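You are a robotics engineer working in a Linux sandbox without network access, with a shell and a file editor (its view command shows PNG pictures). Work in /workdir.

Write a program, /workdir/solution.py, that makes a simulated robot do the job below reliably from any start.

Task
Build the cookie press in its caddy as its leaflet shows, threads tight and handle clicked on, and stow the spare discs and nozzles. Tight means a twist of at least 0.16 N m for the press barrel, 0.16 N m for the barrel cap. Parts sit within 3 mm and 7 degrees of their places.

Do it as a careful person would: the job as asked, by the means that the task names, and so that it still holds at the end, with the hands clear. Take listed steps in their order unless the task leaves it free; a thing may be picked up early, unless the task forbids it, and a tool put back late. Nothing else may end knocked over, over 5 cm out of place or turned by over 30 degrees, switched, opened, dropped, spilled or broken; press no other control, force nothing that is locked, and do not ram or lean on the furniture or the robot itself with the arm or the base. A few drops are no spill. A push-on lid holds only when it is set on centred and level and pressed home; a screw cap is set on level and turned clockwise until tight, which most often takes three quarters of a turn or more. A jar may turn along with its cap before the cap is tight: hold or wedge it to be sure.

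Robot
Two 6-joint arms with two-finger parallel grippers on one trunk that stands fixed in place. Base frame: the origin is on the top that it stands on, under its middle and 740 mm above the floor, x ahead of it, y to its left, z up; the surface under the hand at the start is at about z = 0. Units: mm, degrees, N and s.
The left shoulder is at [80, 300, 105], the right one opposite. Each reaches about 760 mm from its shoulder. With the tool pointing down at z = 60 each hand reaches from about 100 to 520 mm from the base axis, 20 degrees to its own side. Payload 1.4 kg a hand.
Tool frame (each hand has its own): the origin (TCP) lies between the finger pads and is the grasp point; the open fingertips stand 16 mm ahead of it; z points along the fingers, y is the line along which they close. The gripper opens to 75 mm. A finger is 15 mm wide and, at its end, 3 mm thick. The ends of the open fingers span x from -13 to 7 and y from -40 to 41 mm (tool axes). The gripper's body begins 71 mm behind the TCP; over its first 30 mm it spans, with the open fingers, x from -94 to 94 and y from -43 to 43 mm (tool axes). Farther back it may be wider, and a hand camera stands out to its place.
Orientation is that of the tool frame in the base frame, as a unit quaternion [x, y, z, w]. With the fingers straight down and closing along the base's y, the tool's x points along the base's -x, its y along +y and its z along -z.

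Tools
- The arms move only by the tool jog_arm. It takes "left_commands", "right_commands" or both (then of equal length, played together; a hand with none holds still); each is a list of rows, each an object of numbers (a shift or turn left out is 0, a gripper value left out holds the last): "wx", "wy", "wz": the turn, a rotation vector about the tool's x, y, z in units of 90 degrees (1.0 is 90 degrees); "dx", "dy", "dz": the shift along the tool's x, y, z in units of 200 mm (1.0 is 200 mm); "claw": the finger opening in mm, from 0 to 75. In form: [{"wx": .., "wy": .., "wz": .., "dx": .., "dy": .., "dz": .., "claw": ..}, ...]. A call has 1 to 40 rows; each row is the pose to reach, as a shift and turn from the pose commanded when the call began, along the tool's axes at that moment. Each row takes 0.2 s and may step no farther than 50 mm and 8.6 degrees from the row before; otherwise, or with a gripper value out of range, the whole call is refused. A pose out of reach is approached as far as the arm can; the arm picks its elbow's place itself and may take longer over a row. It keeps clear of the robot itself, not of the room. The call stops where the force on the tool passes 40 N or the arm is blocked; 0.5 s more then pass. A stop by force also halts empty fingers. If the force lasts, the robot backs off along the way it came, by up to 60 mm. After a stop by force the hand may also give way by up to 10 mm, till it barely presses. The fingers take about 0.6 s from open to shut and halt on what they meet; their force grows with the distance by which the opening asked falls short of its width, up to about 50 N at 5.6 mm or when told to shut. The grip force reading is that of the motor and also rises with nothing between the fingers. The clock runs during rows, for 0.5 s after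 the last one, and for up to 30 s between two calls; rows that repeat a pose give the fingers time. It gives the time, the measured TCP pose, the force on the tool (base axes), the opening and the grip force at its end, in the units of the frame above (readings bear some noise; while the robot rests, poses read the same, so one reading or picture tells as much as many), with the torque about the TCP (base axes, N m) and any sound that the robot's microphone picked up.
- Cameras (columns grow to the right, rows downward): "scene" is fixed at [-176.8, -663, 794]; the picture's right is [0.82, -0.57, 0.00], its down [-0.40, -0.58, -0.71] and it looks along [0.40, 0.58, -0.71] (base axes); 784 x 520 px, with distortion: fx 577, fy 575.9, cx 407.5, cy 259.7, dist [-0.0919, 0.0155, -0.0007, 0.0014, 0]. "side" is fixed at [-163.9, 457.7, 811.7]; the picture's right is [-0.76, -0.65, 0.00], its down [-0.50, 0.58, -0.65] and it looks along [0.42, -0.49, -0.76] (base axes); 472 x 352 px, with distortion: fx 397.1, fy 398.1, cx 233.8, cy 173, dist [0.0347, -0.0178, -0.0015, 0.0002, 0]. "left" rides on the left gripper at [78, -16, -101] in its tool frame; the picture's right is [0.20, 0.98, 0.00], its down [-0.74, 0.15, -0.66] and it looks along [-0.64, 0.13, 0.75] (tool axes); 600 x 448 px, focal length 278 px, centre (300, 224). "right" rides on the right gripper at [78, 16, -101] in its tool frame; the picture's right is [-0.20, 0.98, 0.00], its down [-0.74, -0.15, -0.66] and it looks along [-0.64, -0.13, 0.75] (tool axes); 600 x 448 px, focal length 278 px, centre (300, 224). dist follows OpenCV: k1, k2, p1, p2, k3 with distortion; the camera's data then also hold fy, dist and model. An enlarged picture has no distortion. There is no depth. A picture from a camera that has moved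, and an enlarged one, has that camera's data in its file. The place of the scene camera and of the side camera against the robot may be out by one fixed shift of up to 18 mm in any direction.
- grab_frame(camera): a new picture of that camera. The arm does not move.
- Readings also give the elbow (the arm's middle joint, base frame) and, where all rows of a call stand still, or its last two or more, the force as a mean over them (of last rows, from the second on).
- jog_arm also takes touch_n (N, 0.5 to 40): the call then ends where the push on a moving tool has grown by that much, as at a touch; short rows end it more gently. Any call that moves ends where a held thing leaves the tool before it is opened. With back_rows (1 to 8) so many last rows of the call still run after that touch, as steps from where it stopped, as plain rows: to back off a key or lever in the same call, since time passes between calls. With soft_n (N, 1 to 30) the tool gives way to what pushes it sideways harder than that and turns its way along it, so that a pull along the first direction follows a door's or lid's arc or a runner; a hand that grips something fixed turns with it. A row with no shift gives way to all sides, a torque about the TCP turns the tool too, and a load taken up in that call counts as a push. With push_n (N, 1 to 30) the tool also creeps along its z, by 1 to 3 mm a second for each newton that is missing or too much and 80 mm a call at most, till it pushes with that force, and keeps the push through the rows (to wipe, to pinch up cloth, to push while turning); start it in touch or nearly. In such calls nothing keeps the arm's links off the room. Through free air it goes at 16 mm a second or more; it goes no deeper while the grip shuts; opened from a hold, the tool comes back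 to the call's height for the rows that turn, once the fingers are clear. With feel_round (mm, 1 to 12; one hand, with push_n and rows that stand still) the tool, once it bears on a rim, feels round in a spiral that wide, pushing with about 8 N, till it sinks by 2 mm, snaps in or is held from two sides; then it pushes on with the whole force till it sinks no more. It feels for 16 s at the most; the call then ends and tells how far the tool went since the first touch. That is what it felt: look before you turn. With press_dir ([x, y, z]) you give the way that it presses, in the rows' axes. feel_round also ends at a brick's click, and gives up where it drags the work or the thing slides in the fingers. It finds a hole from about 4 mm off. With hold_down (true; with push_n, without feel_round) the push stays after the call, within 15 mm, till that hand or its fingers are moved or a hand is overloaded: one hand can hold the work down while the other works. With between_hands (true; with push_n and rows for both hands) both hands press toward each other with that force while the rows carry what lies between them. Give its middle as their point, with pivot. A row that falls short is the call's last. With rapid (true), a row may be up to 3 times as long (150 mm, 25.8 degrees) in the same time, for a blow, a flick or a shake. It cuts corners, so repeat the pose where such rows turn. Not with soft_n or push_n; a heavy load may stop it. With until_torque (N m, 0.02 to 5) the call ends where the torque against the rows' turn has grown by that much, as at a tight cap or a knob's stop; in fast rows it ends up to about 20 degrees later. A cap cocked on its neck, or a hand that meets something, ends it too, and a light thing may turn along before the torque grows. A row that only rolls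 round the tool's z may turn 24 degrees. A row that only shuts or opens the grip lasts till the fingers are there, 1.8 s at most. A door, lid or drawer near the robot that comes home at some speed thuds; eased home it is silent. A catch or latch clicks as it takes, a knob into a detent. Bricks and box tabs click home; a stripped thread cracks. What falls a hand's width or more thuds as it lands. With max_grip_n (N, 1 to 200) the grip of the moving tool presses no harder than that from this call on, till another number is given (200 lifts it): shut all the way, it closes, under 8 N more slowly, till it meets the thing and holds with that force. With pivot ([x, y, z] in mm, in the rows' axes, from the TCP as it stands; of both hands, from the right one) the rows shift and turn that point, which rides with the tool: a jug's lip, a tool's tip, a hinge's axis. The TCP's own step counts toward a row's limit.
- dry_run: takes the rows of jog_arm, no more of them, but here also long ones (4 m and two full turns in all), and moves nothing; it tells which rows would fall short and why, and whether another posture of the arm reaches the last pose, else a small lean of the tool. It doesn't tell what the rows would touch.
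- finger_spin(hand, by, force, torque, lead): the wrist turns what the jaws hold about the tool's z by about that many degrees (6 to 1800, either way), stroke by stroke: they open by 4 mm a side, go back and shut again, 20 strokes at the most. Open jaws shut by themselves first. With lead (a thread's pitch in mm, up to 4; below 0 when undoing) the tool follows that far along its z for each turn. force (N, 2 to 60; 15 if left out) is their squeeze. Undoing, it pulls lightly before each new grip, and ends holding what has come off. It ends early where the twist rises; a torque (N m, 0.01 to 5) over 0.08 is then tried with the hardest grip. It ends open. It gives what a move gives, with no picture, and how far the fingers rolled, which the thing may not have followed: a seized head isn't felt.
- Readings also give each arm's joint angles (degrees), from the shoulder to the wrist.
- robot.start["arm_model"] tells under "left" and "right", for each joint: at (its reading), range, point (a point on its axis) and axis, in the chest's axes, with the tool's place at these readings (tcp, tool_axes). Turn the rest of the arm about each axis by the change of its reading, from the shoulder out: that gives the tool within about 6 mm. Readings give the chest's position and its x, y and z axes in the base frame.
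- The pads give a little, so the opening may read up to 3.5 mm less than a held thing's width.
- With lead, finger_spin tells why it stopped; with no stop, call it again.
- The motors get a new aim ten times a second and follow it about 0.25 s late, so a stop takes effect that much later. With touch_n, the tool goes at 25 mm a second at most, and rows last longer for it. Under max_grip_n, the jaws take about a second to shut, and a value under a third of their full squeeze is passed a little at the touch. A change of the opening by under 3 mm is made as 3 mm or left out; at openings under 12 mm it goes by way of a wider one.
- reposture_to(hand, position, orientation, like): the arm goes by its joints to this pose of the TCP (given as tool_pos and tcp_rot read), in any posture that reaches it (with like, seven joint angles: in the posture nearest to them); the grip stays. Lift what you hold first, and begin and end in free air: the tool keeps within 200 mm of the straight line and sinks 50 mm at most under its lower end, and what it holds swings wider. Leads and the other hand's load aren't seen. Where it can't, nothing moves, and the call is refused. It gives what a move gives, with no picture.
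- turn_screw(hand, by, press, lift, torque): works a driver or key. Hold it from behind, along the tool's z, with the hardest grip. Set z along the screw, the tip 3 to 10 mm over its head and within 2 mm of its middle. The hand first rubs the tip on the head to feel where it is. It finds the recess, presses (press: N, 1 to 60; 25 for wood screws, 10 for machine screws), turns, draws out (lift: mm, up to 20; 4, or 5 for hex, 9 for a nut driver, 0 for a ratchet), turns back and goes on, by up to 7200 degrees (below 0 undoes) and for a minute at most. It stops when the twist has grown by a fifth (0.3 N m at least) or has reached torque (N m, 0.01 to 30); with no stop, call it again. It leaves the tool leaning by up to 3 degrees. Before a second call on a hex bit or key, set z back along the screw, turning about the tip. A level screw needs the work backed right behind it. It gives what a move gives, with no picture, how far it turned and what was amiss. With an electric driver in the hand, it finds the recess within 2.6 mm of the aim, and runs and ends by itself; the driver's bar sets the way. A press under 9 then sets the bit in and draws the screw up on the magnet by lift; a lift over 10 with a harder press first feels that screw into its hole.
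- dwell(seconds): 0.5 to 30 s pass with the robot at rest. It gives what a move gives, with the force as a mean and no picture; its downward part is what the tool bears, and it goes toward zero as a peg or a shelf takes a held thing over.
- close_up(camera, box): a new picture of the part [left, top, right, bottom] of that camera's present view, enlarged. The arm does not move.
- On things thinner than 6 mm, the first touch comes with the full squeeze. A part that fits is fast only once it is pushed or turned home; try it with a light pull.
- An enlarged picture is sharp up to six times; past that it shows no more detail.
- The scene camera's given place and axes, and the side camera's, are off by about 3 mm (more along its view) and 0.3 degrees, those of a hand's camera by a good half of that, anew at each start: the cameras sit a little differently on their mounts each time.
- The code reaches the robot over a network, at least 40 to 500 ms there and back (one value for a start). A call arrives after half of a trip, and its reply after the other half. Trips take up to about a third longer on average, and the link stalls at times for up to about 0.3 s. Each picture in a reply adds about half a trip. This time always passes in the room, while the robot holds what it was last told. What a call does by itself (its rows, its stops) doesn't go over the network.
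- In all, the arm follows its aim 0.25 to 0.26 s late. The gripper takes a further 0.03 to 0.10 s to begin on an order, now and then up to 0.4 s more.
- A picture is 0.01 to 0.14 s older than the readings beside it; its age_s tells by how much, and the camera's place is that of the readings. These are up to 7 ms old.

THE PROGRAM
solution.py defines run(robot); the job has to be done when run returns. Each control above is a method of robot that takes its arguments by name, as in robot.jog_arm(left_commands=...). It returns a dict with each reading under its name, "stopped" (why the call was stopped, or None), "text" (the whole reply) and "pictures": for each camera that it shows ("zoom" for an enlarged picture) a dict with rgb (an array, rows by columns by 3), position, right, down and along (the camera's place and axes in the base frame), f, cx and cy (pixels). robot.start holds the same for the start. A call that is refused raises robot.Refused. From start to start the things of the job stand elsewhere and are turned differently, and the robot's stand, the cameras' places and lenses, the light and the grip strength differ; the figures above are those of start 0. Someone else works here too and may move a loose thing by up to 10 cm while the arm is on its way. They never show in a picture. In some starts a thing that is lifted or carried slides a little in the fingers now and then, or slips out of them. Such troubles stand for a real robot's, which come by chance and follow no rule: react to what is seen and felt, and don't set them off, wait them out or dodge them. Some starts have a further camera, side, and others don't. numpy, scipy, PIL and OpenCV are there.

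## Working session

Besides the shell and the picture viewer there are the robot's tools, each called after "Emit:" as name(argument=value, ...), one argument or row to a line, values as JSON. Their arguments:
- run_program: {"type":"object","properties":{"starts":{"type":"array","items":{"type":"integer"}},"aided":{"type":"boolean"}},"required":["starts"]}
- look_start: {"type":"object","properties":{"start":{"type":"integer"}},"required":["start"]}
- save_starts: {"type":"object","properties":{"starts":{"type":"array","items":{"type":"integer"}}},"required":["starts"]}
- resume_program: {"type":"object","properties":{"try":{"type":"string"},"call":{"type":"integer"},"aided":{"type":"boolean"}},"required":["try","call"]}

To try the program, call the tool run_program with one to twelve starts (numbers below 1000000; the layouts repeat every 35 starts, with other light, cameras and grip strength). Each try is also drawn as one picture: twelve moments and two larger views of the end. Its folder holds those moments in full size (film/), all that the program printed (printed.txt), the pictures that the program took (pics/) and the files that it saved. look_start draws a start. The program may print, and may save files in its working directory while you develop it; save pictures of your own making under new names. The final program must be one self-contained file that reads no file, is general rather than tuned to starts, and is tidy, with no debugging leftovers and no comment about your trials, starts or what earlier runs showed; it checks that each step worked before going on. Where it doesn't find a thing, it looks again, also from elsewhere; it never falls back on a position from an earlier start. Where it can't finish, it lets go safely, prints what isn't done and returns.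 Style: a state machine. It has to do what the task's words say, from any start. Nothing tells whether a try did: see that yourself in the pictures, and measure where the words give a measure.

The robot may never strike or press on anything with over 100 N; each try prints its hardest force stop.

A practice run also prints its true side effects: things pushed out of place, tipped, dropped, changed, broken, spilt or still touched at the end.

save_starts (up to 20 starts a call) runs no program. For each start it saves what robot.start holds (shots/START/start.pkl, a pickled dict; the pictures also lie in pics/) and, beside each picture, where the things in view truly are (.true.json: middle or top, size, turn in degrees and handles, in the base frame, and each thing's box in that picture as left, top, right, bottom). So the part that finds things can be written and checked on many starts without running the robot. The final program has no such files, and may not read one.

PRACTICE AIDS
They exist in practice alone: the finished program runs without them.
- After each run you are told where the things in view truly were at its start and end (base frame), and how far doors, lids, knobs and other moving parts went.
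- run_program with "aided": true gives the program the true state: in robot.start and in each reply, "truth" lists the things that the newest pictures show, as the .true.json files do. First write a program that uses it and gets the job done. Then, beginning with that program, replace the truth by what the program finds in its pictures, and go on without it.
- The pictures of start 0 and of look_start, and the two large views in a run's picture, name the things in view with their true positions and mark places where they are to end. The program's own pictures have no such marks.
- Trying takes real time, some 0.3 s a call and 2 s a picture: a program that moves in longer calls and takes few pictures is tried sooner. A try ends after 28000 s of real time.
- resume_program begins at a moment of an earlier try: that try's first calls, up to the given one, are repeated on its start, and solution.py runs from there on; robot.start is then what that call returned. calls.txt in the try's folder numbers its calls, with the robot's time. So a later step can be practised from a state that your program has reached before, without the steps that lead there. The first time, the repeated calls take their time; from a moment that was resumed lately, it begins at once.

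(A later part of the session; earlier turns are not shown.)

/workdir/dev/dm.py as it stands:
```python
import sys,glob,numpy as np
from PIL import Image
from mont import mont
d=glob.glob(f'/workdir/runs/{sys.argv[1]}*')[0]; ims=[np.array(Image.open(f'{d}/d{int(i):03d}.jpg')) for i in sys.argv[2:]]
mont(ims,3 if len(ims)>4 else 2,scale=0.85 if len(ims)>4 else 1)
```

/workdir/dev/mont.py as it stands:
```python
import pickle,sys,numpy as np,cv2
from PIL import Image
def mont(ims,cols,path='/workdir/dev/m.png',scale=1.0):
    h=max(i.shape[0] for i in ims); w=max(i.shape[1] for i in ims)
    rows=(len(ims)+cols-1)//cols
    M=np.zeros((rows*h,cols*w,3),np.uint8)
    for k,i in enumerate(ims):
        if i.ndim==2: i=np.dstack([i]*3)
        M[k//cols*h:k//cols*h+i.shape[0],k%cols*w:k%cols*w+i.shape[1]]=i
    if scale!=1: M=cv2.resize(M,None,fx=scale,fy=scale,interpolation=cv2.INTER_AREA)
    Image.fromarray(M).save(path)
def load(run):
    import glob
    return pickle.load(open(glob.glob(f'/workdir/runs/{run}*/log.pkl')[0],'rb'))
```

Emit:
run_program(
  starts=[0,2,6,7,8,19,24,27],
  aided=true,
)

```text
start 0: the program ran to its end; ended at 1175 s after 595 calls; force stops 0; side effects: none; picture: runs/029_start0/film.png
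truly, at the start (base frame, mm): cookie press caddy middle [308.0, -163.0, 14.0], turned -109.0 degrees; six-sided foot ring middle [147.0, -150.0, 14.0], turned 30.0 degrees; red pattern disc middle [348.0, 79.0, 18.0], turned -73.0 degrees; green pattern disc middle [448.0, 77.0, 26.0], turned -73.0 degrees; blue pattern disc middle [387.0, 121.0, 26.0], turned -73.0 degrees; yellow pattern disc middle [405.0, 63.0, 26.0], turned -73.0 degrees; purple pattern disc middle [430.0, 134.0, 26.0], turned -73.0 degrees; plunger middle [250.0, -516.0, 80.0], turned -49.0 degrees; icing nozzle middle [172.0, 332.0, 20.0], turned 110.0 degrees; icing nozzle middle [151.0, 86.0, 20.0], turned 4.0 degrees; icing nozzle middle [125.0, 173.0, 20.0], turned 139.0 degrees; icing nozzle middle [482.0, 266.0, 20.0], turned 84.0 degrees; press barrel middle [211.0, -401.0, 25.0], turned -179.0 degrees; barrel cap middle [427.0, -373.0, 9.0], turned -73.0 degrees; plunger handle middle [438.0, -264.0, 14.0], turned 179.0 degrees; drilled rail middle [350.0, 390.0, 12.0], turned 0.0 degrees
truly, at the end (base frame, mm): cookie press caddy middle [308.0, -163.0, 14.0], turned -109.0 degrees; six-sided foot ring middle [308.0, -163.0, 28.0], turned 70.0 degrees; red pattern disc middle [308.0, -163.0, 41.0], turned 146.0 degrees; green pattern disc middle [370.0, -58.0, 34.0], turned -109.0 degrees; blue pattern disc middle [352.0, -109.0, 34.0], turned -109.0 degrees; yellow pattern disc middle [328.0, -44.0, 34.0], turned -108.0 degrees; purple pattern disc middle [311.0, -94.0, 34.0], turned -109.0 degrees; plunger middle [308.0, -163.0, 123.0], turned 29.0 degrees; icing nozzle middle [250.0, -263.0, 34.0], turned 145.0 degrees; icing nozzle middle [309.0, -233.0, 34.0], turned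 -64.0 degrees; icing nozzle middle [266.0, -218.0, 34.0], turned 109.0 degrees; icing nozzle middle [293.0, -279.0, 34.0], turned 7.0 degrees; press barrel middle [308.0, -163.0, 95.0], turned 159.0 degrees; barrel cap middle [308.0, -163.0, 155.0], turned -27.0 degrees; plunger handle middle [308.0, -163.0, 205.0], turned 176.0 degrees; square post middle [370.0, 470.0, 93.0], turned -90.0 degrees
Setback: the left arm cannot reach there
Setback: the yellow part did not go in
Setback: the left arm was stopped
The press is built and the spare parts are stowed.

start 2: the program ran to its end; ended at 752 s after 396 calls; force stops 0; side effects: none; picture: runs/029_start2/film.png
truly, at the start (base frame, mm): cookie press caddy middle [210.0, -105.0, 14.0], turned -41.0 degrees; six-sided foot ring middle [166.0, -368.0, 14.0], turned 14.0 degrees; red pattern disc middle [325.0, 166.0, 18.0], turned -69.0 degrees; green pattern disc middle [425.0, 171.0, 26.0], turned -69.0 degrees; blue pattern disc middle [362.0, 211.0, 26.0], turned -69.0 degrees; yellow pattern disc middle [383.0, 155.0, 26.0], turned -69.0 degrees; purple pattern disc middle [404.0, 227.0, 26.0], turned -69.0 degrees; plunger middle [409.0, -21.0, 80.0], turned 142.0 degrees; icing nozzle middle [232.0, 311.0, 20.0], turned -77.0 degrees; icing nozzle middle [509.0, 249.0, 20.0], turned -71.0 degrees; icing nozzle middle [341.0, 61.0, 20.0], turned -103.0 degrees; icing nozzle middle [191.0, 118.0, 20.0], turned 13.0 degrees; press barrel middle [421.0, -167.0, 25.0], turned 108.0 degrees; barrel cap middle [402.0, -420.0, 9.0], turned 156.0 degrees; plunger handle middle [401.0, -312.0, 14.0], turned -129.0 degrees; disc drainer middle [367.0, 183.0, 10.0], turned -69.0 degrees
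truly, at the end (base frame, mm): cookie press caddy middle [210.0, -105.0, 14.0], turned -41.0 degrees; six-sided foot ring middle [210.0, -105.0, 28.0], turned 139.0 degrees; red pattern disc middle [203.0, -107.0, 43.0], turned -91.0 degrees; green pattern disc middle [137.0, -11.0, 34.0], turned -40.0 degrees; blue pattern disc middle [177.0, -45.0, 34.0], turned -41.0 degrees; yellow pattern disc middle [108.0, -44.0, 34.0], turned -40.0 degrees; purple pattern disc middle [149.0, -80.0, 34.0], turned -40.0 degrees; plunger middle [409.0, -21.0, 80.0], turned 142.0 degrees; icing nozzle middle [282.0, -195.0, 34.0], turned 118.0 degrees; icing nozzle middle [312.0, -161.0, 34.0], turned -134.0 degrees; icing nozzle middle [276.0, -130.0, 34.0], turned -44.0 degrees; icing nozzle middle [246.0, -164.0, 34.0], turned -64.0 degrees; press barrel middle [421.0, -167.0, 25.0], turned 108.0 degrees; barrel cap middle [402.0, -420.0, 9.0], turned 156.0 degrees; plunger handle middle [401.0, -312.0, 14.0], turned -129.0 degrees; disc drainer middle [365.0, 182.0, 10.0], turned -69.0 degrees
Setback: the red part did not go in
Setback: the red part did not go in
Setback: the red part did not go in
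Setback: the red part did not go in
Setback: the red part did not go in
Setback: there is no place to put the red part down
Setback: there is no place to put the red part down
Setback: there is no place to put the red part down
Setback: there is no place to put the red part down
Setback: there is no place to put the red part down
Setback: there is no place to put the red part down
Setback: there is no place to put the red part down
Setback: there is no place to put the red part down
Setback: there is no place to put the red part down
Setback: there is no place to put the red part down
Setback: there is no place to put the red part down
Setback: there is no place to put the red part down
Setback: there is no place to put the red part down
Not done: red, barrel, plunger, cap, handle

start 6: the program ran to its end; ended at 1196 s after 573 calls; force stops 0; side effects: none; picture: runs/029_start6/film.png
truly, at the start (base frame, mm): cookie press caddy middle [337.0, -72.0, 14.0], turned 17.0 degrees; six-sided foot ring middle [267.0, -498.0, 14.0], turned -97.0 degrees; red pattern disc middle [338.0, 190.0, 18.0], turned -88.0 degrees; green pattern disc middle [434.0, 162.0, 26.0], turned -88.0 degrees; blue pattern disc middle [387.0, 220.0, 26.0], turned -88.0 degrees; yellow pattern disc middle [389.0, 160.0, 26.0], turned -88.0 degrees; purple pattern disc middle [432.0, 222.0, 26.0], turned -88.0 degrees; plunger middle [431.0, -233.0, 80.0], turned -56.0 degrees; icing nozzle middle [411.0, 52.0, 20.0], turned -19.0 degrees; icing nozzle middle [291.0, 95.0, 20.0], turned -46.0 degrees; icing nozzle middle [615.0, 175.0, 20.0], turned -92.0 degrees; icing nozzle middle [114.0, -1.0, 20.0], turned 167.0 degrees; press barrel middle [179.0,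 -232.0, 25.0], turned 121.0 degrees; barrel cap middle [529.0, -371.0, 9.0], turned 146.0 degrees; plunger handle middle [192.0, -415.0, 14.0], turned 119.0 degrees; disc drainer middle [383.0, 192.0, 10.0], turned -88.0 degrees
truly, at the end (base frame, mm): cookie press caddy middle [337.0, -72.0, 14.0], turned 17.0 degrees; six-sided foot ring middle [337.0, -72.0, 28.0], turned -44.0 degrees; red pattern disc middle [337.0, -71.0, 41.0], turned -129.0 degrees; green pattern disc middle [219.0, -85.0, 34.0], turned 18.0 degrees; blue pattern disc middle [270.0, -68.0, 34.0], turned 18.0 degrees; yellow pattern disc middle [229.0, -126.0, 34.0], turned -163.0 degrees; purple pattern disc middle [281.0, -110.0, 34.0], turned 18.0 degrees; plunger middle [336.0, -71.0, 123.0], turned -31.0 degrees; icing nozzle middle [392.0, -30.0, 34.0], turned -34.0 degrees; icing nozzle middle [407.0, -73.0, 34.0], turned -70.0 degrees; icing nozzle middle [615.0, 175.0, 20.0], turned -92.0 degrees; icing nozzle middle [438.0, -15.0, 34.0], turned 121.0 degrees; press barrel middle [337.0, -72.0, 95.0], turned 125.0 degrees; barrel cap middle [337.0, -72.0, 155.0], turned -165.0 degrees; plunger handle middle [336.0, -71.0, 205.0], turned -118.0 degrees; square post middle [370.0, 520.0, 93.0], turned -90.0 degrees
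Setback: the right arm cannot reach there
Setback: the nozzle part is not where it was
Setback: there is no way to take the nozzle part to its place
Setback: there is no way to take the nozzle part to its place
Setback: there is no way to take the nozzle part to its place
Setback: there is no way to take the nozzle part to its place
Setback: there is no way to take the nozzle part to its place
Setback: there is no way to take the nozzle part to its place
Setback: there is no way to take the nozzle part to its place
Setback: there is no way to take the nozzle part to its place
Setback: there is no way to take the nozzle part to its place
Setback: there is no way to take the nozzle part to its place
Setback: there is no way to take the nozzle part to its place
Not done: nozzle

start 7: the program ran to its end; ended at 859 s after 445 calls; force stops 0; side effects: none; picture: runs/029_start7/film.png
truly, at the start (base frame, mm): cookie press caddy middle [267.0, -21.0, 14.0], turned 31.0 degrees; six-sided foot ring middle [293.0, -375.0, 14.0], turned -75.0 degrees; red pattern disc middle [223.0, 208.0, 18.0], turned -86.0 degrees; green pattern disc middle [320.0, 184.0, 26.0], turned -86.0 degrees; blue pattern disc middle [270.0, 240.0, 26.0], turned -86.0 degrees; yellow pattern disc middle [275.0, 181.0, 26.0], turned -86.0 degrees; purple pattern disc middle [315.0, 244.0, 26.0], turned -86.0 degrees; plunger middle [173.0, -188.0, 80.0], turned 54.0 degrees; icing nozzle middle [-14.0, 204.0, 20.0], turned 95.0 degrees; icing nozzle middle [412.0, 315.0, 20.0], turned 102.0 degrees; icing nozzle middle [392.0, 193.0, 20.0], turned -92.0 degrees; press barrel middle [447.0, -436.0, 25.0], turned 2.0 degrees; barrel cap middle [187.0, -371.0, 9.0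], turned -25.0 degrees; plunger handle middle [343.0, -272.0, 14.0], turned 71.0 degrees; disc drainer middle [268.0, 212.0, 10.0], turned -86.0 degrees; drilled rail middle [300.0, 440.0, 12.0], turned 0.0 degrees
truly, at the end (base frame, mm): cookie press caddy middle [267.0, -21.0, 14.0], turned 31.0 degrees; six-sided foot ring middle [267.0, -21.0, 28.0], turned -29.0 degrees; red pattern disc middle [267.0, -21.0, 41.0], turned -58.0 degrees; green pattern disc middle [151.0, -61.0, 34.0], turned -149.0 degrees; blue pattern disc middle [201.0, -33.0, 34.0], turned 30.0 degrees; yellow pattern disc middle [176.0, -98.0, 34.0], turned -149.0 degrees; purple pattern disc middle [220.0, -72.0, 34.0], turned -149.0 degrees; plunger middle [173.0, -188.0, 80.0], turned 54.0 degrees; icing nozzle middle [352.0, 57.0, 34.0], turned -10.0 degrees; icing nozzle middle [335.0, -7.0, 34.0], turned -21.0 degrees; icing nozzle middle [311.0, 33.0, 34.0], turned 179.0 degrees; icing nozzle middle [102.0, 412.0, 20.0], turned -158.0 degrees; press barrel middle [447.0, -436.0, 25.0], turned 2.0 degrees; barrel cap middle [187.0, -371.0, 9.0], turned -25.0 degrees; plunger handle middle [343.0, -272.0, 14.0], turned 71.0 degrees; disc drainer middle [269.0, 212.0, 10.0], turned -86.0 degrees
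Setback: the blue part did not go in
Setback: the left arm was stopped
Setback: the left arm was stopped
Setback: the left arm was stopped
Setback: there is no way to take the nozzle part to its place
Setback: the nozzle part is not where it was
Setback: the left arm was stopped
Setback: the left arm was stopped
Setback: the left arm was stopped
Setback: the left arm was stopped
Setback: the left arm was stopped
Setback: the left arm was stopped
Setback: the left arm was stopped
Setback: the left arm was stopped
Setback: the left arm was stopped
Setback: the left arm was stopped
Setback: the red part did not go in
Setback: the red part did not go in
Setback: there is no place to put the red part down
Setback: there is no place to put the red part down
Setback: there is no place to put the red part down
Setback: there is no place to put the red part down
Setback: there is no place to put the red part down
Setback: there is no place to put the red part down
Setback: there is no place to put the red part down
Setback: there is no place to put the red part down
Setback: there is no place to put the red part down
Setback: there is no place to put the red part down
Setback: there is no place to put the red part down
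Setback: there is no place to put the red part down
Setback: there is no place to put the red part down
Setback: there is no place to put the red part down
Setback: there is no place to put the red part down
Setback: there is no place to put the red part down
Not done: nozzle, red, barrel, plunger, cap, handle

start 8: the program ran to its end; ended at 840 s after 394 calls; force stops 0; side effects: none; picture: runs/029_start8/film.png
truly, at the start (base frame, mm): cookie press caddy middle [280.0, -318.0, 14.0], turned 169.0 degrees; six-sided foot ring middle [562.0, -645.0, 14.0], turned -40.0 degrees; red pattern disc middle [283.0, -57.0, 18.0], turned -91.0 degrees; green pattern disc middle [378.0, -90.0, 26.0], turned -91.0 degrees; blue pattern disc middle [334.0, -29.0, 26.0], turned -91.0 degrees; yellow pattern disc middle [333.0, -89.0, 26.0], turned -91.0 degrees; purple pattern disc middle [379.0, -30.0, 26.0], turned -91.0 degrees; plunger middle [282.0, -639.0, 80.0], turned -81.0 degrees; icing nozzle middle [195.0, -91.0, 20.0], turned -51.0 degrees; icing nozzle middle [56.0, -100.0, 20.0], turned 2.0 degrees; icing nozzle middle [158.0, 126.0, 20.0], turned -118.0 degrees; icing nozzle middle [210.0, 32.0, 20.0], turned -74.0 degrees; press barrel middle [101.0, -514.0, 25.0], turned 120.0 degrees; barrel cap middle [375.0, -530.0, 9.0], turned -123.0 degrees; plunger handle middle [294.0, -476.0, 14.0], turned -91.0 degrees; square post middle [370.0, 270.0, 93.0], turned -90.0 degrees
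truly, at the end (base frame, mm): cookie press caddy middle [280.0, -318.0, 14.0], turned 169.0 degrees; six-sided foot ring middle [562.0, -645.0, 14.0], turned -40.0 degrees; red pattern disc middle [283.0, -57.0, 18.0], turned -91.0 degrees; green pattern disc middle [390.0, -362.0, 34.0], turned 170.0 degrees; blue pattern disc middle [337.0, -353.0, 34.0], turned 169.0 degrees; yellow pattern disc middle [398.0, -320.0, 34.0], turned 169.0 degrees; purple pattern disc middle [345.0, -310.0, 34.0], turned 169.0 degrees; plunger middle [282.0, -639.0, 80.0], turned -81.0 degrees; icing nozzle middle [211.0, -329.0, 34.0], turned -145.0 degrees; icing nozzle middle [219.0, -284.0, 34.0], turned -44.0 degrees; icing nozzle middle [173.0, -275.0, 34.0], turned -41.0 degrees; icing nozzle middle [164.0, -320.0, 34.0], turned -149.0 degrees; press barrel middle [101.0, -514.0, 25.0], turned 120.0 degrees; barrel cap middle [375.0, -530.0, 9.0], turned -123.0 degrees; plunger handle middle [294.0, -476.0, 14.0], turned -91.0 degrees; square post middle [370.0, 270.0, 93.0], turned -90.0 degrees
Not done: ring, red, barrel, plunger, cap, handle

start 19: the program ran to its end; ended at 693 s after 355 calls; force stops 0; side effects: none; picture: runs/029_start19/film.png
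truly, at the start (base frame, mm): cookie press caddy middle [333.0, 199.0, 14.0], turned -87.0 degrees; six-sided foot ring middle [240.0, -226.0, 14.0], turned -133.0 degrees; red pattern disc middle [327.0, 482.0, 18.0], turned -89.0 degrees; green pattern disc middle [422.0, 452.0, 26.0], turned -89.0 degrees; blue pattern disc middle [376.0, 511.0, 26.0], turned -89.0 degrees; yellow pattern disc middle [377.0, 451.0, 26.0], turned -89.0 degrees; purple pattern disc middle [421.0, 512.0, 26.0], turned -89.0 degrees; plunger middle [220.0, -69.0, 80.0], turned -96.0 degrees; icing nozzle middle [257.0, 585.0, 20.0], turned 88.0 degrees; icing nozzle middle [73.0, 521.0, 20.0], turned 124.0 degrees; icing nozzle middle [157.0, 305.0, 20.0], turned 116.0 degrees; icing nozzle middle [169.0, 214.0, 20.0], turned -156.0 degrees; press barrel middle [163.0, 91.0, 25.0], turned 163.0 degrees; barrel cap middle [380.0, -143.0, 9.0], turned 134.0 degrees; plunger handle middle [515.0, -59.0, 14.0], turned -33.0 degrees; screw knob middle [230.0, 770.0, 14.0], turned -90.0 degrees
truly, at the end (base frame, mm): cookie press caddy middle [333.0, 199.0, 14.0], turned -87.0 degrees; six-sided foot ring middle [333.0, 199.0, 28.0], turned -87.0 degrees; red pattern disc middle [332.0, 199.0, 41.0], turned -166.0 degrees; green pattern disc middle [350.0, 316.0, 34.0], turned -87.0 degrees; blue pattern disc middle [353.0, 263.0, 34.0], turned 93.0 degrees; yellow pattern disc middle [307.0, 316.0, 34.0], turned 93.0 degrees; purple pattern disc middle [309.0, 261.0, 34.0], turned -87.0 degrees; plunger middle [220.0, -69.0, 80.0], turned -96.0 degrees; icing nozzle middle [317.0, 84.0, 34.0], turned 8.0 degrees; icing nozzle middle [363.0, 86.0, 34.0], turned 12.0 degrees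; icing nozzle middle [314.0, 132.0, 34.0], turned 134.0 degrees; icing nozzle middle [361.0, 135.0, 34.0], turned 172.0 degrees; press barrel middle [163.0, 91.0, 25.0], turned 163.0 degrees; barrel cap middle [380.0, -143.0, 9.0], turned 134.0 degrees; plunger handle middle [515.0, -59.0, 14.0], turned -33.0 degrees; pot ring middle [273.0, -488.0, 9.0], turned -90.0 degrees
Setback: there is no way to take the nozzle part to its place
Setback: the ring part did not go in
Setback: the red part did not go in
Setback: the red part did not go in
Setback: there is no place to put the red part down
Setback: there is no place to put the red part down
Setback: there is no place to put the red part down
Setback: there is no place to put the red part down
Setback: there is no place to put the red part down
Setback: there is no place to put the red part down
Setback: there is no place to put the red part down
Setback: there is no place to put the red part down
Setback: there is no place to put the red part down
Setback: there is no place to put the red part down
Setback: there is no place to put the red part down
Setback: there is no place to put the red part down
Setback: there is no place to put the red part down
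Setback: there is no place to put the red part down
Setback: there is no place to put the red part down
Setback: there is no place to put the red part down
Not done: red, barrel, plunger, cap, handle

start 24: the program ran to its end; ended at 1393 s after 531 calls; force stops 0; side effects: none; picture: runs/029_start24/film.png
truly, at the start (base frame, mm): cookie press caddy middle [309.0, -403.0, 14.0], turned -90.0 degrees; six-sided foot ring middle [187.0, -552.0, 14.0], turned 161.0 degrees; red pattern disc middle [263.0, -105.0, 18.0], turned -114.0 degrees; green pattern disc middle [337.0, -172.0, 26.0], turned -114.0 degrees; blue pattern disc middle [320.0, -99.0, 26.0], turned -114.0 degrees; yellow pattern disc middle [296.0, -154.0, 26.0], turned -114.0 degrees; purple pattern disc middle [361.0, -117.0, 26.0], turned -114.0 degrees; plunger middle [443.0, -668.0, 80.0], turned 87.0 degrees; icing nozzle middle [423.0, 3.0, 20.0], turned 159.0 degrees; icing nozzle middle [587.0, -98.0, 20.0], turned -49.0 degrees; icing nozzle middle [146.0, -84.0, 20.0], turned -115.0 degrees; icing nozzle middle [424.0, -458.0, 20.0], turned -35.0 degrees; press barrel middle [32.0, -642.0, 25.0], turned 118.0 degrees; barrel cap middle [221.0, -704.0, 9.0], turned 53.0 degrees; plunger handle middle [362.0, -690.0, 14.0], turned -62.0 degrees; square post middle [370.0, 170.0, 93.0], turned -90.0 degrees
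truly, at the end (base frame, mm): cookie press caddy middle [361.0, -524.0, 14.0], turned -107.0 degrees; six-sided foot ring middle [177.0, -675.0, 28.0], turned -163.0 degrees; red pattern disc middle [171.0, -657.0, 23.0], turned -153.0 degrees; green pattern disc middle [413.0, -111.0, 2.0], turned 163.0 degrees; blue pattern disc middle [403.0, -471.0, 34.0], turned -108.0 degrees; yellow pattern disc middle [388.0, -447.0, 30.0], turned -166.0 degrees; purple pattern disc middle [360.0, -457.0, 34.0], turned -106.0 degrees; plunger middle [443.0, -668.0, 80.0], turned 87.0 degrees; icing nozzle middle [306.0, -625.0, 34.0], turned 95.0 degrees; icing nozzle middle [350.0, -639.0, 34.0], turned 19.0 degrees; icing nozzle middle [320.0, -580.0, 34.0], turned 144.0 degrees; icing nozzle middle [364.0, -593.0, 34.0], turned 7.0 degrees; press barrel middle [158.0, -605.0, 25.0], turned 13.0 degrees; barrel cap middle [221.0, -704.0, 9.0], turned 53.0 degrees; plunger handle middle [361.0, -694.0, 14.0], turned -62.0 degrees; square post middle [370.0, 170.0, 93.0], turned -90.0 degrees
Setback: the barrel part did not go in
Setback: the caddy is not where it was
Setback: the caddy is not where it was
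Setback: the caddy is not where it was
Setback: the caddy is not where it was
Not done: barrel, plunger, cap, handle

start 27: the program ran to its end; ended at 1068 s after 545 calls; force stops 0; side effects: none; picture: runs/029_start27/film.png
truly, at the start (base frame, mm): cookie press caddy middle [304.0, -513.0, 14.0], turned -85.0 degrees; six-sided foot ring middle [109.0, -835.0, 14.0], turned -91.0 degrees; red pattern disc middle [213.0, -232.0, 18.0], turned -109.0 degrees; green pattern disc middle [292.0, -293.0, 26.0], turned -109.0 degrees; blue pattern disc middle [269.0, -222.0, 26.0], turned -109.0 degrees; yellow pattern disc middle [250.0, -278.0, 26.0], turned -109.0 degrees; purple pattern disc middle [312.0, -236.0, 26.0], turned -109.0 degrees; plunger middle [503.0, -798.0, 80.0], turned 14.0 degrees; icing nozzle middle [386.0, -202.0, 20.0], turned 171.0 degrees; icing nozzle middle [426.0, -182.0, 20.0], turned -6.0 degrees; icing nozzle middle [441.0, -298.0, 20.0], turned 148.0 degrees; icing nozzle middle [163.0, -471.0, 20.0], turned 164.0 degrees; press barrel middle [93.0, -585.0, 25.0], turned 115.0 degrees; barrel cap middle [426.0, -492.0, 9.0], turned -26.0 degrees; plunger handle middle [410.0, -611.0, 14.0], turned -56.0 degrees; slate base middle [330.0, 300.0, 20.0], turned -90.0 degrees
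truly, at the end (base frame, mm): cookie press caddy middle [304.0, -513.0, 14.0], turned -85.0 degrees; six-sided foot ring middle [304.0, -513.0, 28.0], turned -86.0 degrees; red pattern disc middle [304.0, -513.0, 41.0], turned -148.0 degrees; green pattern disc middle [318.0, -395.0, 34.0], turned -85.0 degrees; blue pattern disc middle [323.0, -449.0, 34.0], turned 95.0 degrees; yellow pattern disc middle [274.0, -398.0, 34.0], turned 95.0 degrees; purple pattern disc middle [279.0, -449.0, 34.0], turned 95.0 degrees; plunger middle [304.0, -512.0, 123.0], turned 14.0 degrees; icing nozzle middle [288.0, -581.0, 34.0], turned 96.0 degrees; icing nozzle middle [337.0, -625.0, 34.0], turned -11.0 degrees; icing nozzle middle [333.0, -576.0, 34.0], turned 67.0 degrees; icing nozzle middle [292.0, -628.0, 34.0], turned 172.0 degrees; press barrel middle [304.0, -513.0, 95.0], turned 49.0 degrees; barrel cap middle [304.0, -513.0, 155.0], turned -37.0 degrees; plunger handle middle [304.0, -512.0, 205.0], turned -16.0 degrees; disc drainer middle [255.0, -247.0, 10.0], turned -109.0 degrees
Setback: the green part did not go in
Setback: the nozzle part is not where it was
Setback: the right arm cannot reach there
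The press is built and the spare parts are stowed.
```

```bash
cd /workdir; for s in 2 7 19; do echo "-- $s"; grep -E 'red' -A3 runs/029_start$s/log.txt | grep -E 'plan red|grasp [0-9]|in hand red|slid red|stirred|approach red m' | sed 's/  */ /g; s/\[ /[/g' | cut -c1-150 | tail -n 9; done; for s in 0 6 24 27; do echo "-- $s";  awk '/plan red/{f=1} /plan barrel/{f=0} f' runs/029_start$s/log.txt | grep -E 'plan red|in hand red|stirred|check red m' | sed 's/  */ /g; s/\[ /[/g' | cut -c1-150; done; tail -qn1 runs/029_*/log.txt
```

```text
-- 2
389 == replan red t=708.7 real=1183
389 == replan red t=708.7 real=1205
389 == replan red t=708.7 real=1226
389 == replan red t=708.7 real=1244
389 == replan red t=708.7 real=1245
389 == replan red t=708.7 real=1245
389 == replan red t=708.7 real=1246
389 == replan red t=708.7 real=1246
389 == replan red t=708.7 real=1247
-- 7
438 == replan red t=817.5 real=1280
438 == replan red t=817.5 real=1296
438 == replan red t=817.5 real=1313
438 == replan red t=817.5 real=1329
438 == replan red t=817.5 real=1329
438 == replan red t=817.5 real=1330
438 == replan red t=817.5 real=1330
438 == replan red t=817.5 real=1331
438 == replan red t=817.5 real=1331
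-- 19
348 == replan red t=646.1 real=1112
348 == replan red t=646.1 real=1133
348 == replan red t=646.1 real=1151
348 == replan red t=646.1 real=1176
348 == replan red t=646.1 real=1177
348 == replan red t=646.1 real=1178
348 == replan red t=646.1 real=1179
348 == replan red t=646.1 real=1180
348 == replan red t=646.1 real=1181
-- 0
368 plan red right lean 0 final 48 from [336.6 84.9 18. ]
382 [108] in hand red m=0.71 moved [1.8 0.5 -1.2 0.2 -0.5 0. ] err [0.3 0.1 -1. ] tilt 1 incaddy [-0.3 0.9 64. ]
388 down stirred [0.1 0. 1.4 0.2 -0.9 -0.3] [-0.4 0.3 7.9] 
392 [111] check red m=0.71 off [0.1 -0.7 -0.8 -0.2 -0.7 -0. ] err [0.1 0.3 -0.8] tilt 0 incaddy [0.9 0.3 41. ]
-- 6
346 plan red left lean 10 final 51 from [345.9 180.4 18. ]
357 [89] in hand red m=0.68 moved [0.7 -0.5 0.3 -0.1 0. 0. ] err [0.8 -0.2 -1.5] tilt 1 incaddy [-1. 3.5 67. ]
364 down stirred [0. -1.1 3.4 -0.7 -0.6 -0.4] [-0.1 -0.6 3.5] 
368 [92] check red m=0.68 off [-0.1 0.4 0. -0.2 -0.2 0. ] err [-0.1 0.4 0. ] tilt 0 incaddy [0. 0. 41.]
-- 24
312 plan red right lean 0 final 37 from [255.5 -107. 18. ]
323 [101] in hand red m=0.72 moved [-0.6 -0.4 1.7 0.8 0.7 -0. ] err [1.2 -0.7 -1.5] tilt 2 incaddy [-3. -4. 68.]
329 down stirred [-0.6 -0.3 3.3 -0.1 -0.8 0.1] [-0.7 1.1 8.3] 
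333 [104] check red m=0.75 off [-0. -0.3 -0.8 -0.1 -0.2 0. ] err [-0. -0.3 -0.8] tilt 0 incaddy [0. 0. 41.]
-- 27
308 plan red right lean 0 final 42 from [205.9 -229.1 18. ]
321 [96] in hand red m=0.70 moved [-0.2 -0.2 2. 0.7 0.9 -0. ] err [0. -1. -1.] tilt 1 incaddy [-2.1 -0.8 67. ]
326 down stirred [-0.4 0.2 3.2 -0.6 -0.3 0.1] [-0.3 -1.2 5.8] 
330 [99] check red m=0.70 off [-0.2 -0.4 0.3 -1.4 0.7 0. ] err [-0.2 -0.4 0.3] tilt 0 incaddy [0. 0. 41.]
595 clock 01:05:45 rss 426
355 clock 00:55:56 rss 357
396 clock 00:56:53 rss 380
531 clock 01:24:43 rss 443
545 clock 01:03:35 rss 355
573 clock 01:05:10 rss 461
445 clock 00:58:13 rss 369
394 clock 00:53:49 rss 395
```

```bash
cd /workdir; cat > dev/lg.sh <<'EOF'
#!/bin/bash
# lg.sh run from to [width] : compact log
grep -v -E 'spot|calibrate|CHECKP|== (choose|release|grasp|check|insert|bring|approach|recover|stroke|swing_back|start_screwing|fasten)|refit caddy m=0.[5-9]' /workdir/runs/$1/log.txt | awk -v f=${2:-0} -v t=${3:-99999} '$1>=f && $1<=t' | sed 's/  */ /g; s/\[ /[/g; s/ t=[^ ]* real=[0-9]*//; s/-0\.\([] ]\)/0\1/g; s/\.\([] ]\)/\1/g; s/Setback: //' | uniq | cut -c1-${4:-140}
EOF
for s in 2 7 19; do echo "-- $s"; n=$(grep 'plan red' runs/029_start$s/log.txt | head -1 | cut -d' ' -f1); dev/lg.sh 029_start$s $n | grep -v -E 'no place|replan|abandon' | head -22; done
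```

```text
-- 2
303 [89] check ring m=0.45 off [-0.6 -0.4 0.8 -0.3 0.4 -0.8] err [-0.6 -1.3 0.8] tilt 0 incaddy [-0.7 0.8 28 ]
303 plan red left lean 0 final 45 from [314.7 160 18 ]
306 [90] refit drainer m=0.60 moved [1 -0.3 -2.2 0.2 -0.4 -0.2] 
306 [91] approach red m=0.64 moved [0.3 0 -2.3] err [2.2 -0.8 -2.3] tilt 0 incaddy [-91.8 279.3 18 ]
316 grasp 38.2 [0.2 -0.5 -0.3 0.1 0 -0.1]
319 [93] in hand red m=0.73 moved [0.4 0.3 1.1 -0.3 0.2 0 ] err [0.3 -0.3 -4.1] tilt 2 incaddy [0 0 72]
326 down -5.0 [0 -0.6 4.6 -0.4 -0.5 0.3] [1 0 4.4] 
327 down stirred [-0.4 -1.4 4.5 -0.7 -0.5 0 ] [0.2 2 4.1] 
328 !! the red part did not go in
330 == witness red
334 [96] refit caddy m=0.47 moved [-1.4 -0.7 -1.7 -0.1 0.4 0.1] 
335 [97] in hand red m=0.50 moved [0.5 0.2 3.2 -0.1 0.2 0 ] err [-0.9 0.5 0.2] tilt 1 incaddy [2.1 -0.9 69 ]
335 [98] slid red m=0.50 moved [0.5 0.2 3.2 0 0.1 0 ] err [-0.9 0.5 0.2] tilt 1 incaddy [2.1 -0.9 69 ]
339 down -5.0 [-0.3 -0.3 5.7 -1.1 -0.5 -0.1] [-0.1 -2.3 5.2] 
340 down stirred [-0.4 -0.4 5.7 -0.9 -0.8 -0.1] [0 0.7 3.3] 
341 !! the red part did not go in
343 == witness red
348 [101] in hand red m=0.56 moved [0.6 0.2 0.2 -1.3 1.5 0 ] err [0.4 -0.5 0.3] tilt 1 incaddy [-1.9 3.7 65 ]
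348 [102] slid red m=0.56 moved [0.6 0.2 0.2 -1.4 1.6 0 ] err [0.4 -0.5 0.3] tilt 1 incaddy [-1.9 3.7 65 ]
356 down -5.0 [-0.1 -1 5.6 -0.4 -0.2 0 ] [1.4 -2.5 7.7] 
357 down stirred [0.3 -0.8 5.4 -1.2 -0.1 -0.3] [-0.6 2.4 4.4] 
358 !! the red part did not go in
-- 7
395 [104] refit caddy m=0.49 moved [-0.4 -0.4 -1.6 -0.1 0.4 0 ] 
395 [105] check ring m=0.49 off [-0.6 -0.5 1.5 -0.2 0.1 -0.5] err [-0.5 -0.4 1.5] tilt 0 incaddy [0 0 28]
395 plan red left lean 0 final 42 from [230.5 204.3 18 ]
398 [106] refit drainer m=0.65 moved [2.2 -0.7 -2.1 0.2 -1.1 -0.1] 
398 [107] approach red m=0.64 moved [-0.9 0 -2.4] err [1.8 0.2 -2.4] tilt 0 incaddy [80.2 219 18 ]
407 grasp 38.4 [0.1 0.2 -0.9 0.2 -0.1 0 ]
410 [109] in hand red m=0.64 moved [0.9 -0.5 1.4 0.3 0.1 0 ] err [0.3 -0.9 -0.4] tilt 1 incaddy [2.1 -2.4 68 ]
418 down -5.0 [1.1 -1.2 4.6 -0.8 -0.8 -0.1] [0.8 -1.5 4.7] 
419 down stirred [0 -0.8 4.6 -1 -0.8 -0.1] [1 0.3 3.8] 
420 !! the red part did not go in
422 == witness red
424 [111] refit caddy m=0.37 moved [3 1.6 0 0.1 -0.7 -1 ] 
425 [112] refit caddy m=0.43 moved [1.5 -1.2 2.2 -1.6 -0.4 -0.2] 
428 [114] in hand red m=0.43 moved [-1.7 -2.7 0.4 0.2 1.2 0 ] err [0.2 -0.5 -0.3] tilt 2 incaddy [-3.6 -0.2 62 ]
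428 [115] slid red m=0.43 moved [-1.7 -2.6 0.4 0.2 1.3 0 ] err [0.2 -0.5 -0.4] tilt 2 incaddy [-3.6 -0.2 62 ]
435 down -5.0 [0.1 -0.2 7 -0.6 -0.1 0.3] [1.7 -2.4 8.4] 
436 down stirred [-0.2 -0.1 7.3 -1 -0.2 0.5] [-0.7 0.1 5.9] 
437 !! the red part did not go in
445 !! Not done: nozzle, red, barrel, plunger, cap, handle
445 clock 00:58:13 rss 369
-- 19
311 [91] check ring m=0.49 off [0.1 0.8 0.1 -0.1 0.4 1.1] err [0.2 0.8 0.1] tilt 0 incaddy [0 0 28]
311 plan red left lean 0 final 40 from [315.8 484.1 18 ]
313 [92] refit drainer m=0.58 moved [1.7 -0.8 -4.1 0.3 -0.9 1 ] 
313 [93] approach red m=0.65 moved [0.9 0.2 -3.8] err [-0.6 3.2 -3.8] tilt 0 incaddy [-283.1 5.8 18 ]
321 grasp 38.4 [-0.4 -0.9 -1.4 -0.1 0 0.1]
324 [95] in hand red m=0.72 moved [0.7 0.5 1.5 0.1 0.2 0 ] err [1.9 0.4 -2.6] tilt 0 incaddy [3.1 1.8 71 ]
329 down -5.0 [-0.2 -0.4 4.6 -0.1 -0.3 0.1] [2.4 -0.3 10.5] 
330 down stirred [-0.6 -0.4 4.5 -0.4 -1 0 ] [-0.4 0.8 6.8] 
331 !! the red part did not go in
333 == witness red
338 [99] in hand red m=0.56 moved [-2.3 0.7 2.5 0.1 0.3 0 ] err [0.1 0.2 0.4] tilt 1 incaddy [-1.2 -2.9 66 ]
338 [100] slid red m=0.56 moved [-2.3 0.7 2.5 0.1 0.3 0 ] err [0.1 0.2 0.4] tilt 1 incaddy [-1.2 -2.9 66 ]
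344 down -5.0 [0.3 -0.3 6.4 -0.1 -0.1 0.1] [1.5 -2 11.8] 
345 down stirred [0.2 0.1 6.6 -0.3 -0.9 -0.1] [-0.9 0.6 9.9] 
346 !! the red part did not go in
355 !! Not done: red, barrel, plunger, cap, handle
355 clock 00:55:56 rss 357
```

```bash
cd /workdir; n=$(grep 'plan barrel' runs/029_start24/log.txt | head -1 | cut -d' ' -f1); dev/lg.sh 029_start24 $n 420 | head -50
```

```text
333 [104] check red m=0.75 off [0 -0.3 -0.8 -0.1 -0.2 0 ] err [0 -0.3 -0.8] tilt 0 incaddy [0 0 41]
333 plan barrel right lean -45 stop [130 -609.2 0 ] 121 from [50.7 -699.6 27.5]
335 [105] approach barrel m=0.81 moved [0.7 -0.6 2.5] err [-0.8 -0.2 1.5] tilt 93 incaddy [239 -277 25]
341 grasp 42.0 [0.3 0.1 -0.1 -0.2 0 0.1]
344 [106] in hand barrel m=0.72 moved [0.5 0 0.4 0 -0.2 0 ] err [-0.6 0.2 0.5] tilt 1 incaddy [203 -168 137]
344 == set_down barrel
350 plan barrel right lean 10 final 18 from [130 -609.2 0 ]
352 [107] approach barrel m=0.77 moved [-0.3 -0.9 2.1] err [-0.1 0.7 1.6] tilt 0 incaddy [204 -171 63]
359 grasp 41.6 [0.6 -0.1 -0.8 0.1 -0.2 0 ]
362 [109] in hand barrel m=0.43 moved [-2.9 1.9 -5.2 2.1 4.4 -0.1] err [0.7 -1.8 39.3] tilt 1 incaddy [1 1 125]
362 [110] slid barrel m=0.49 moved [-25.5 6.9 -3.2 6.2 25.1 0.2] err [-0.2 -1 35.1] tilt 1 incaddy [1 1 125]
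372 down 0.5 [8.5 -2.6 38.8 -2.5 -6.7 0 ] [-5.7 3.2 31.3] 
373 down stirred [14.1 -5.2 45.2 -2.2 -5.5 0.2] [-1.7 1.7 15 ] 
374 !! the barrel part did not go in
375 == replan barrel
376 == witness barrel
378 [112] refit caddy m=0.32 moved [2.1 -1.5 2.2 0.1 -0.4 0.1] 
379 [113] refit caddy m=0.38 moved [2.6 -1 2.5 0 -1.2 0.2] 
379 !! the caddy is not where it was
380 == seek barrel
413 == replan barrel
414 == witness barrel
416 [117] refit caddy m=0.04 moved [-3.3 4.2 -0.3 -0.3 -0.5 -0.3] 
417 [118] refit caddy m=0.07 moved [-0.1 -11.8 1.6 -0.2 -0.8 5.8] 
417 !! the caddy is not where it was
418 == seek barrel
```

View /workdir/runs/029_start24/film.png

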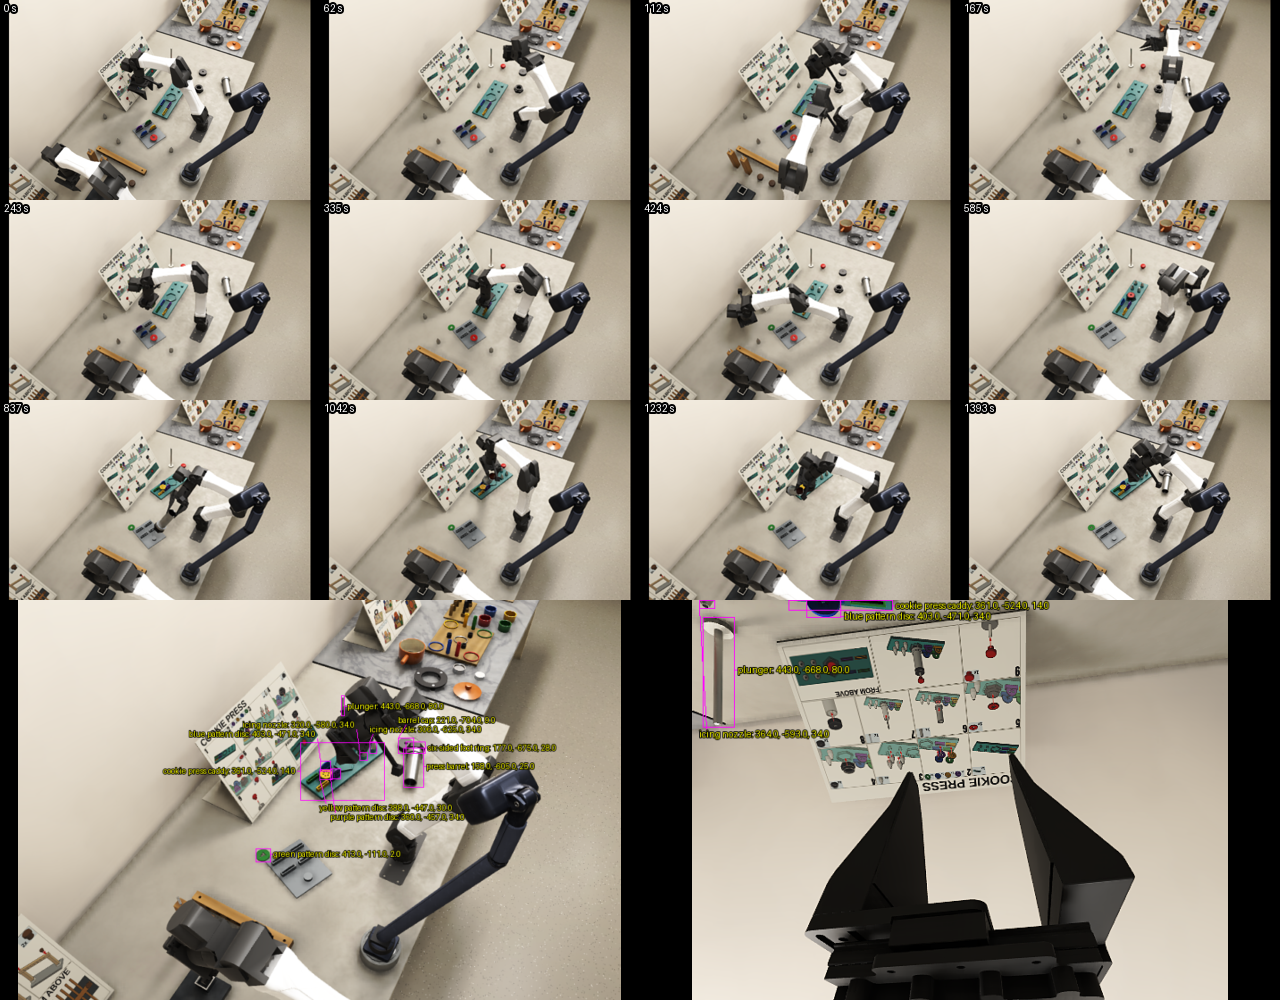

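```bash
cd /workdir; n=$(grep 'plan green' runs/029_start24/log.txt | head -1 | cut -d' ' -f1); dev/lg.sh 029_start24 $n 200 | grep -v down | head -28; cd dev; python dm.py 029_start24 107 109 110 112
```

```text
71 plan green right lean 90 final 7 from [333.7 -176.6 26 ]
73 [23] refit drainer m=0.50 moved [-1.9 4.2 -1.2 0.7 -0.2 -0.1] 
73 [24] approach green m=0.45 moved [-0.4 -1.5 -1.9] err [-0.2 1.8 -1.9] tilt 90 incaddy [-231 28 26]
78 grasp 3.0 [0.2 -0.7 0.3 0.1 0 0 ]
81 [26] in hand green m=0.23 moved [0.2 0.7 0.5 0 0 0.1] err [-0.5 1.8 -1.1] tilt 89 incaddy [-119 24 70]
81 [27] slid green m=0.42 moved [-1.4 -12.7 -10.2 -29.9 0.8 0.8] err [-2.2 -11.5 -11.8] tilt 89 incaddy [-119 24 70]
81 == replan green
83 [29] in hand green m=0.11 moved [1 2 2.6 0 0.2 0 ] err [-0.7 -9.6 -8.5] tilt 90 incaddy [-129 26 78]
83 [30] slid green m=0.39 moved [-0.2 -2 -31.6 5.8 -0.1 0.6] err [-1.9 -13.6 -42.8] tilt 90 incaddy [-129 26 78]
83 == replan green
85 [32] in hand green m=0.18 moved [-2.7 -0.3 -2 -0.1 0.3 0 ] err [-4.6 -13.2 -45.6] tilt 90 incaddy [-132 26 109]
85 [33] slid green m=0.40 moved [-2.6 -17.1 -3.5 -19.4 0.6 0.3] err [-4.5 -30 -47.1] tilt 90 incaddy [-132 26 109]
85 == replan green
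87 [35] in hand green m=0.13 moved [0 1.9 0.3 0.2 -0.9 -0.1] err [-4.4 -27.7 -46.6] tilt 92 incaddy [-149 29 115]
87 [36] slid green m=0.36 moved [-1.4 -7.8 -23.3 -3.4 -0.5 0 ] err [-5.8 -37.4 -70.2] tilt 92 incaddy [-149 29 115]
87 == replan green
89 [38] in hand green m=0.20 moved [1 -0.2 0.1 0.1 -0.5 -0.3] err [-5.4 -37.7 -70.6] tilt 91 incaddy [-155 31 138]
89 [39] slid green m=0.21 moved [-3.2 -18.7 16.1 -24 0 -0.7] err [-9.6 -56.3 -54.6] tilt 91 incaddy [-155 31 138]
101 [42] check green m=0.45 off [-0.1 -1.9 -1.6 0 1 1.2] err [-81.3 -175.4 30.4] tilt 180 incaddy [-292 104 2]
101 plan blue right lean 90 final 8 from [315 -99.4 26 ]
103 [43] refit drainer m=0.51 moved [-0.5 -0.8 -0.3 -0.1 0.2 -0.5] 
103 [44] approach blue m=0.51 moved [-0.6 -0.8 -0.8] err [-0.7 1.9 -0.8] tilt 90 incaddy [-304 11 26]
113 grasp 3.1 [-0.6 0.1 -3.1 -0.1 -0.1 -0.1]
116 [46] in hand blue m=0.28 moved [0.1 0.8 0.3 0 0.1 0.1] err [-0.5 1.2 -0.4] tilt 89 incaddy [-65 24 71]
116 [47] slid blue m=0.31 moved [0.2 0.9 0.4 -5 0.1 0 ] err [-0.5 1.3 -0.4] tilt 89 incaddy [-65 24 71]
126 [50] check blue m=0.49 off [-1 -2.4 0.3 0 -1 -3.4] err [-1 -0.4 0.3] tilt 90 incaddy [-62 24 34]
126 plan yellow right lean 90 final 8 from [289.9 -154.9 26 ]
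128 [51] refit drainer m=0.58 moved [0.2 1 -0.8 0.4 -0.4 0.5] 
```

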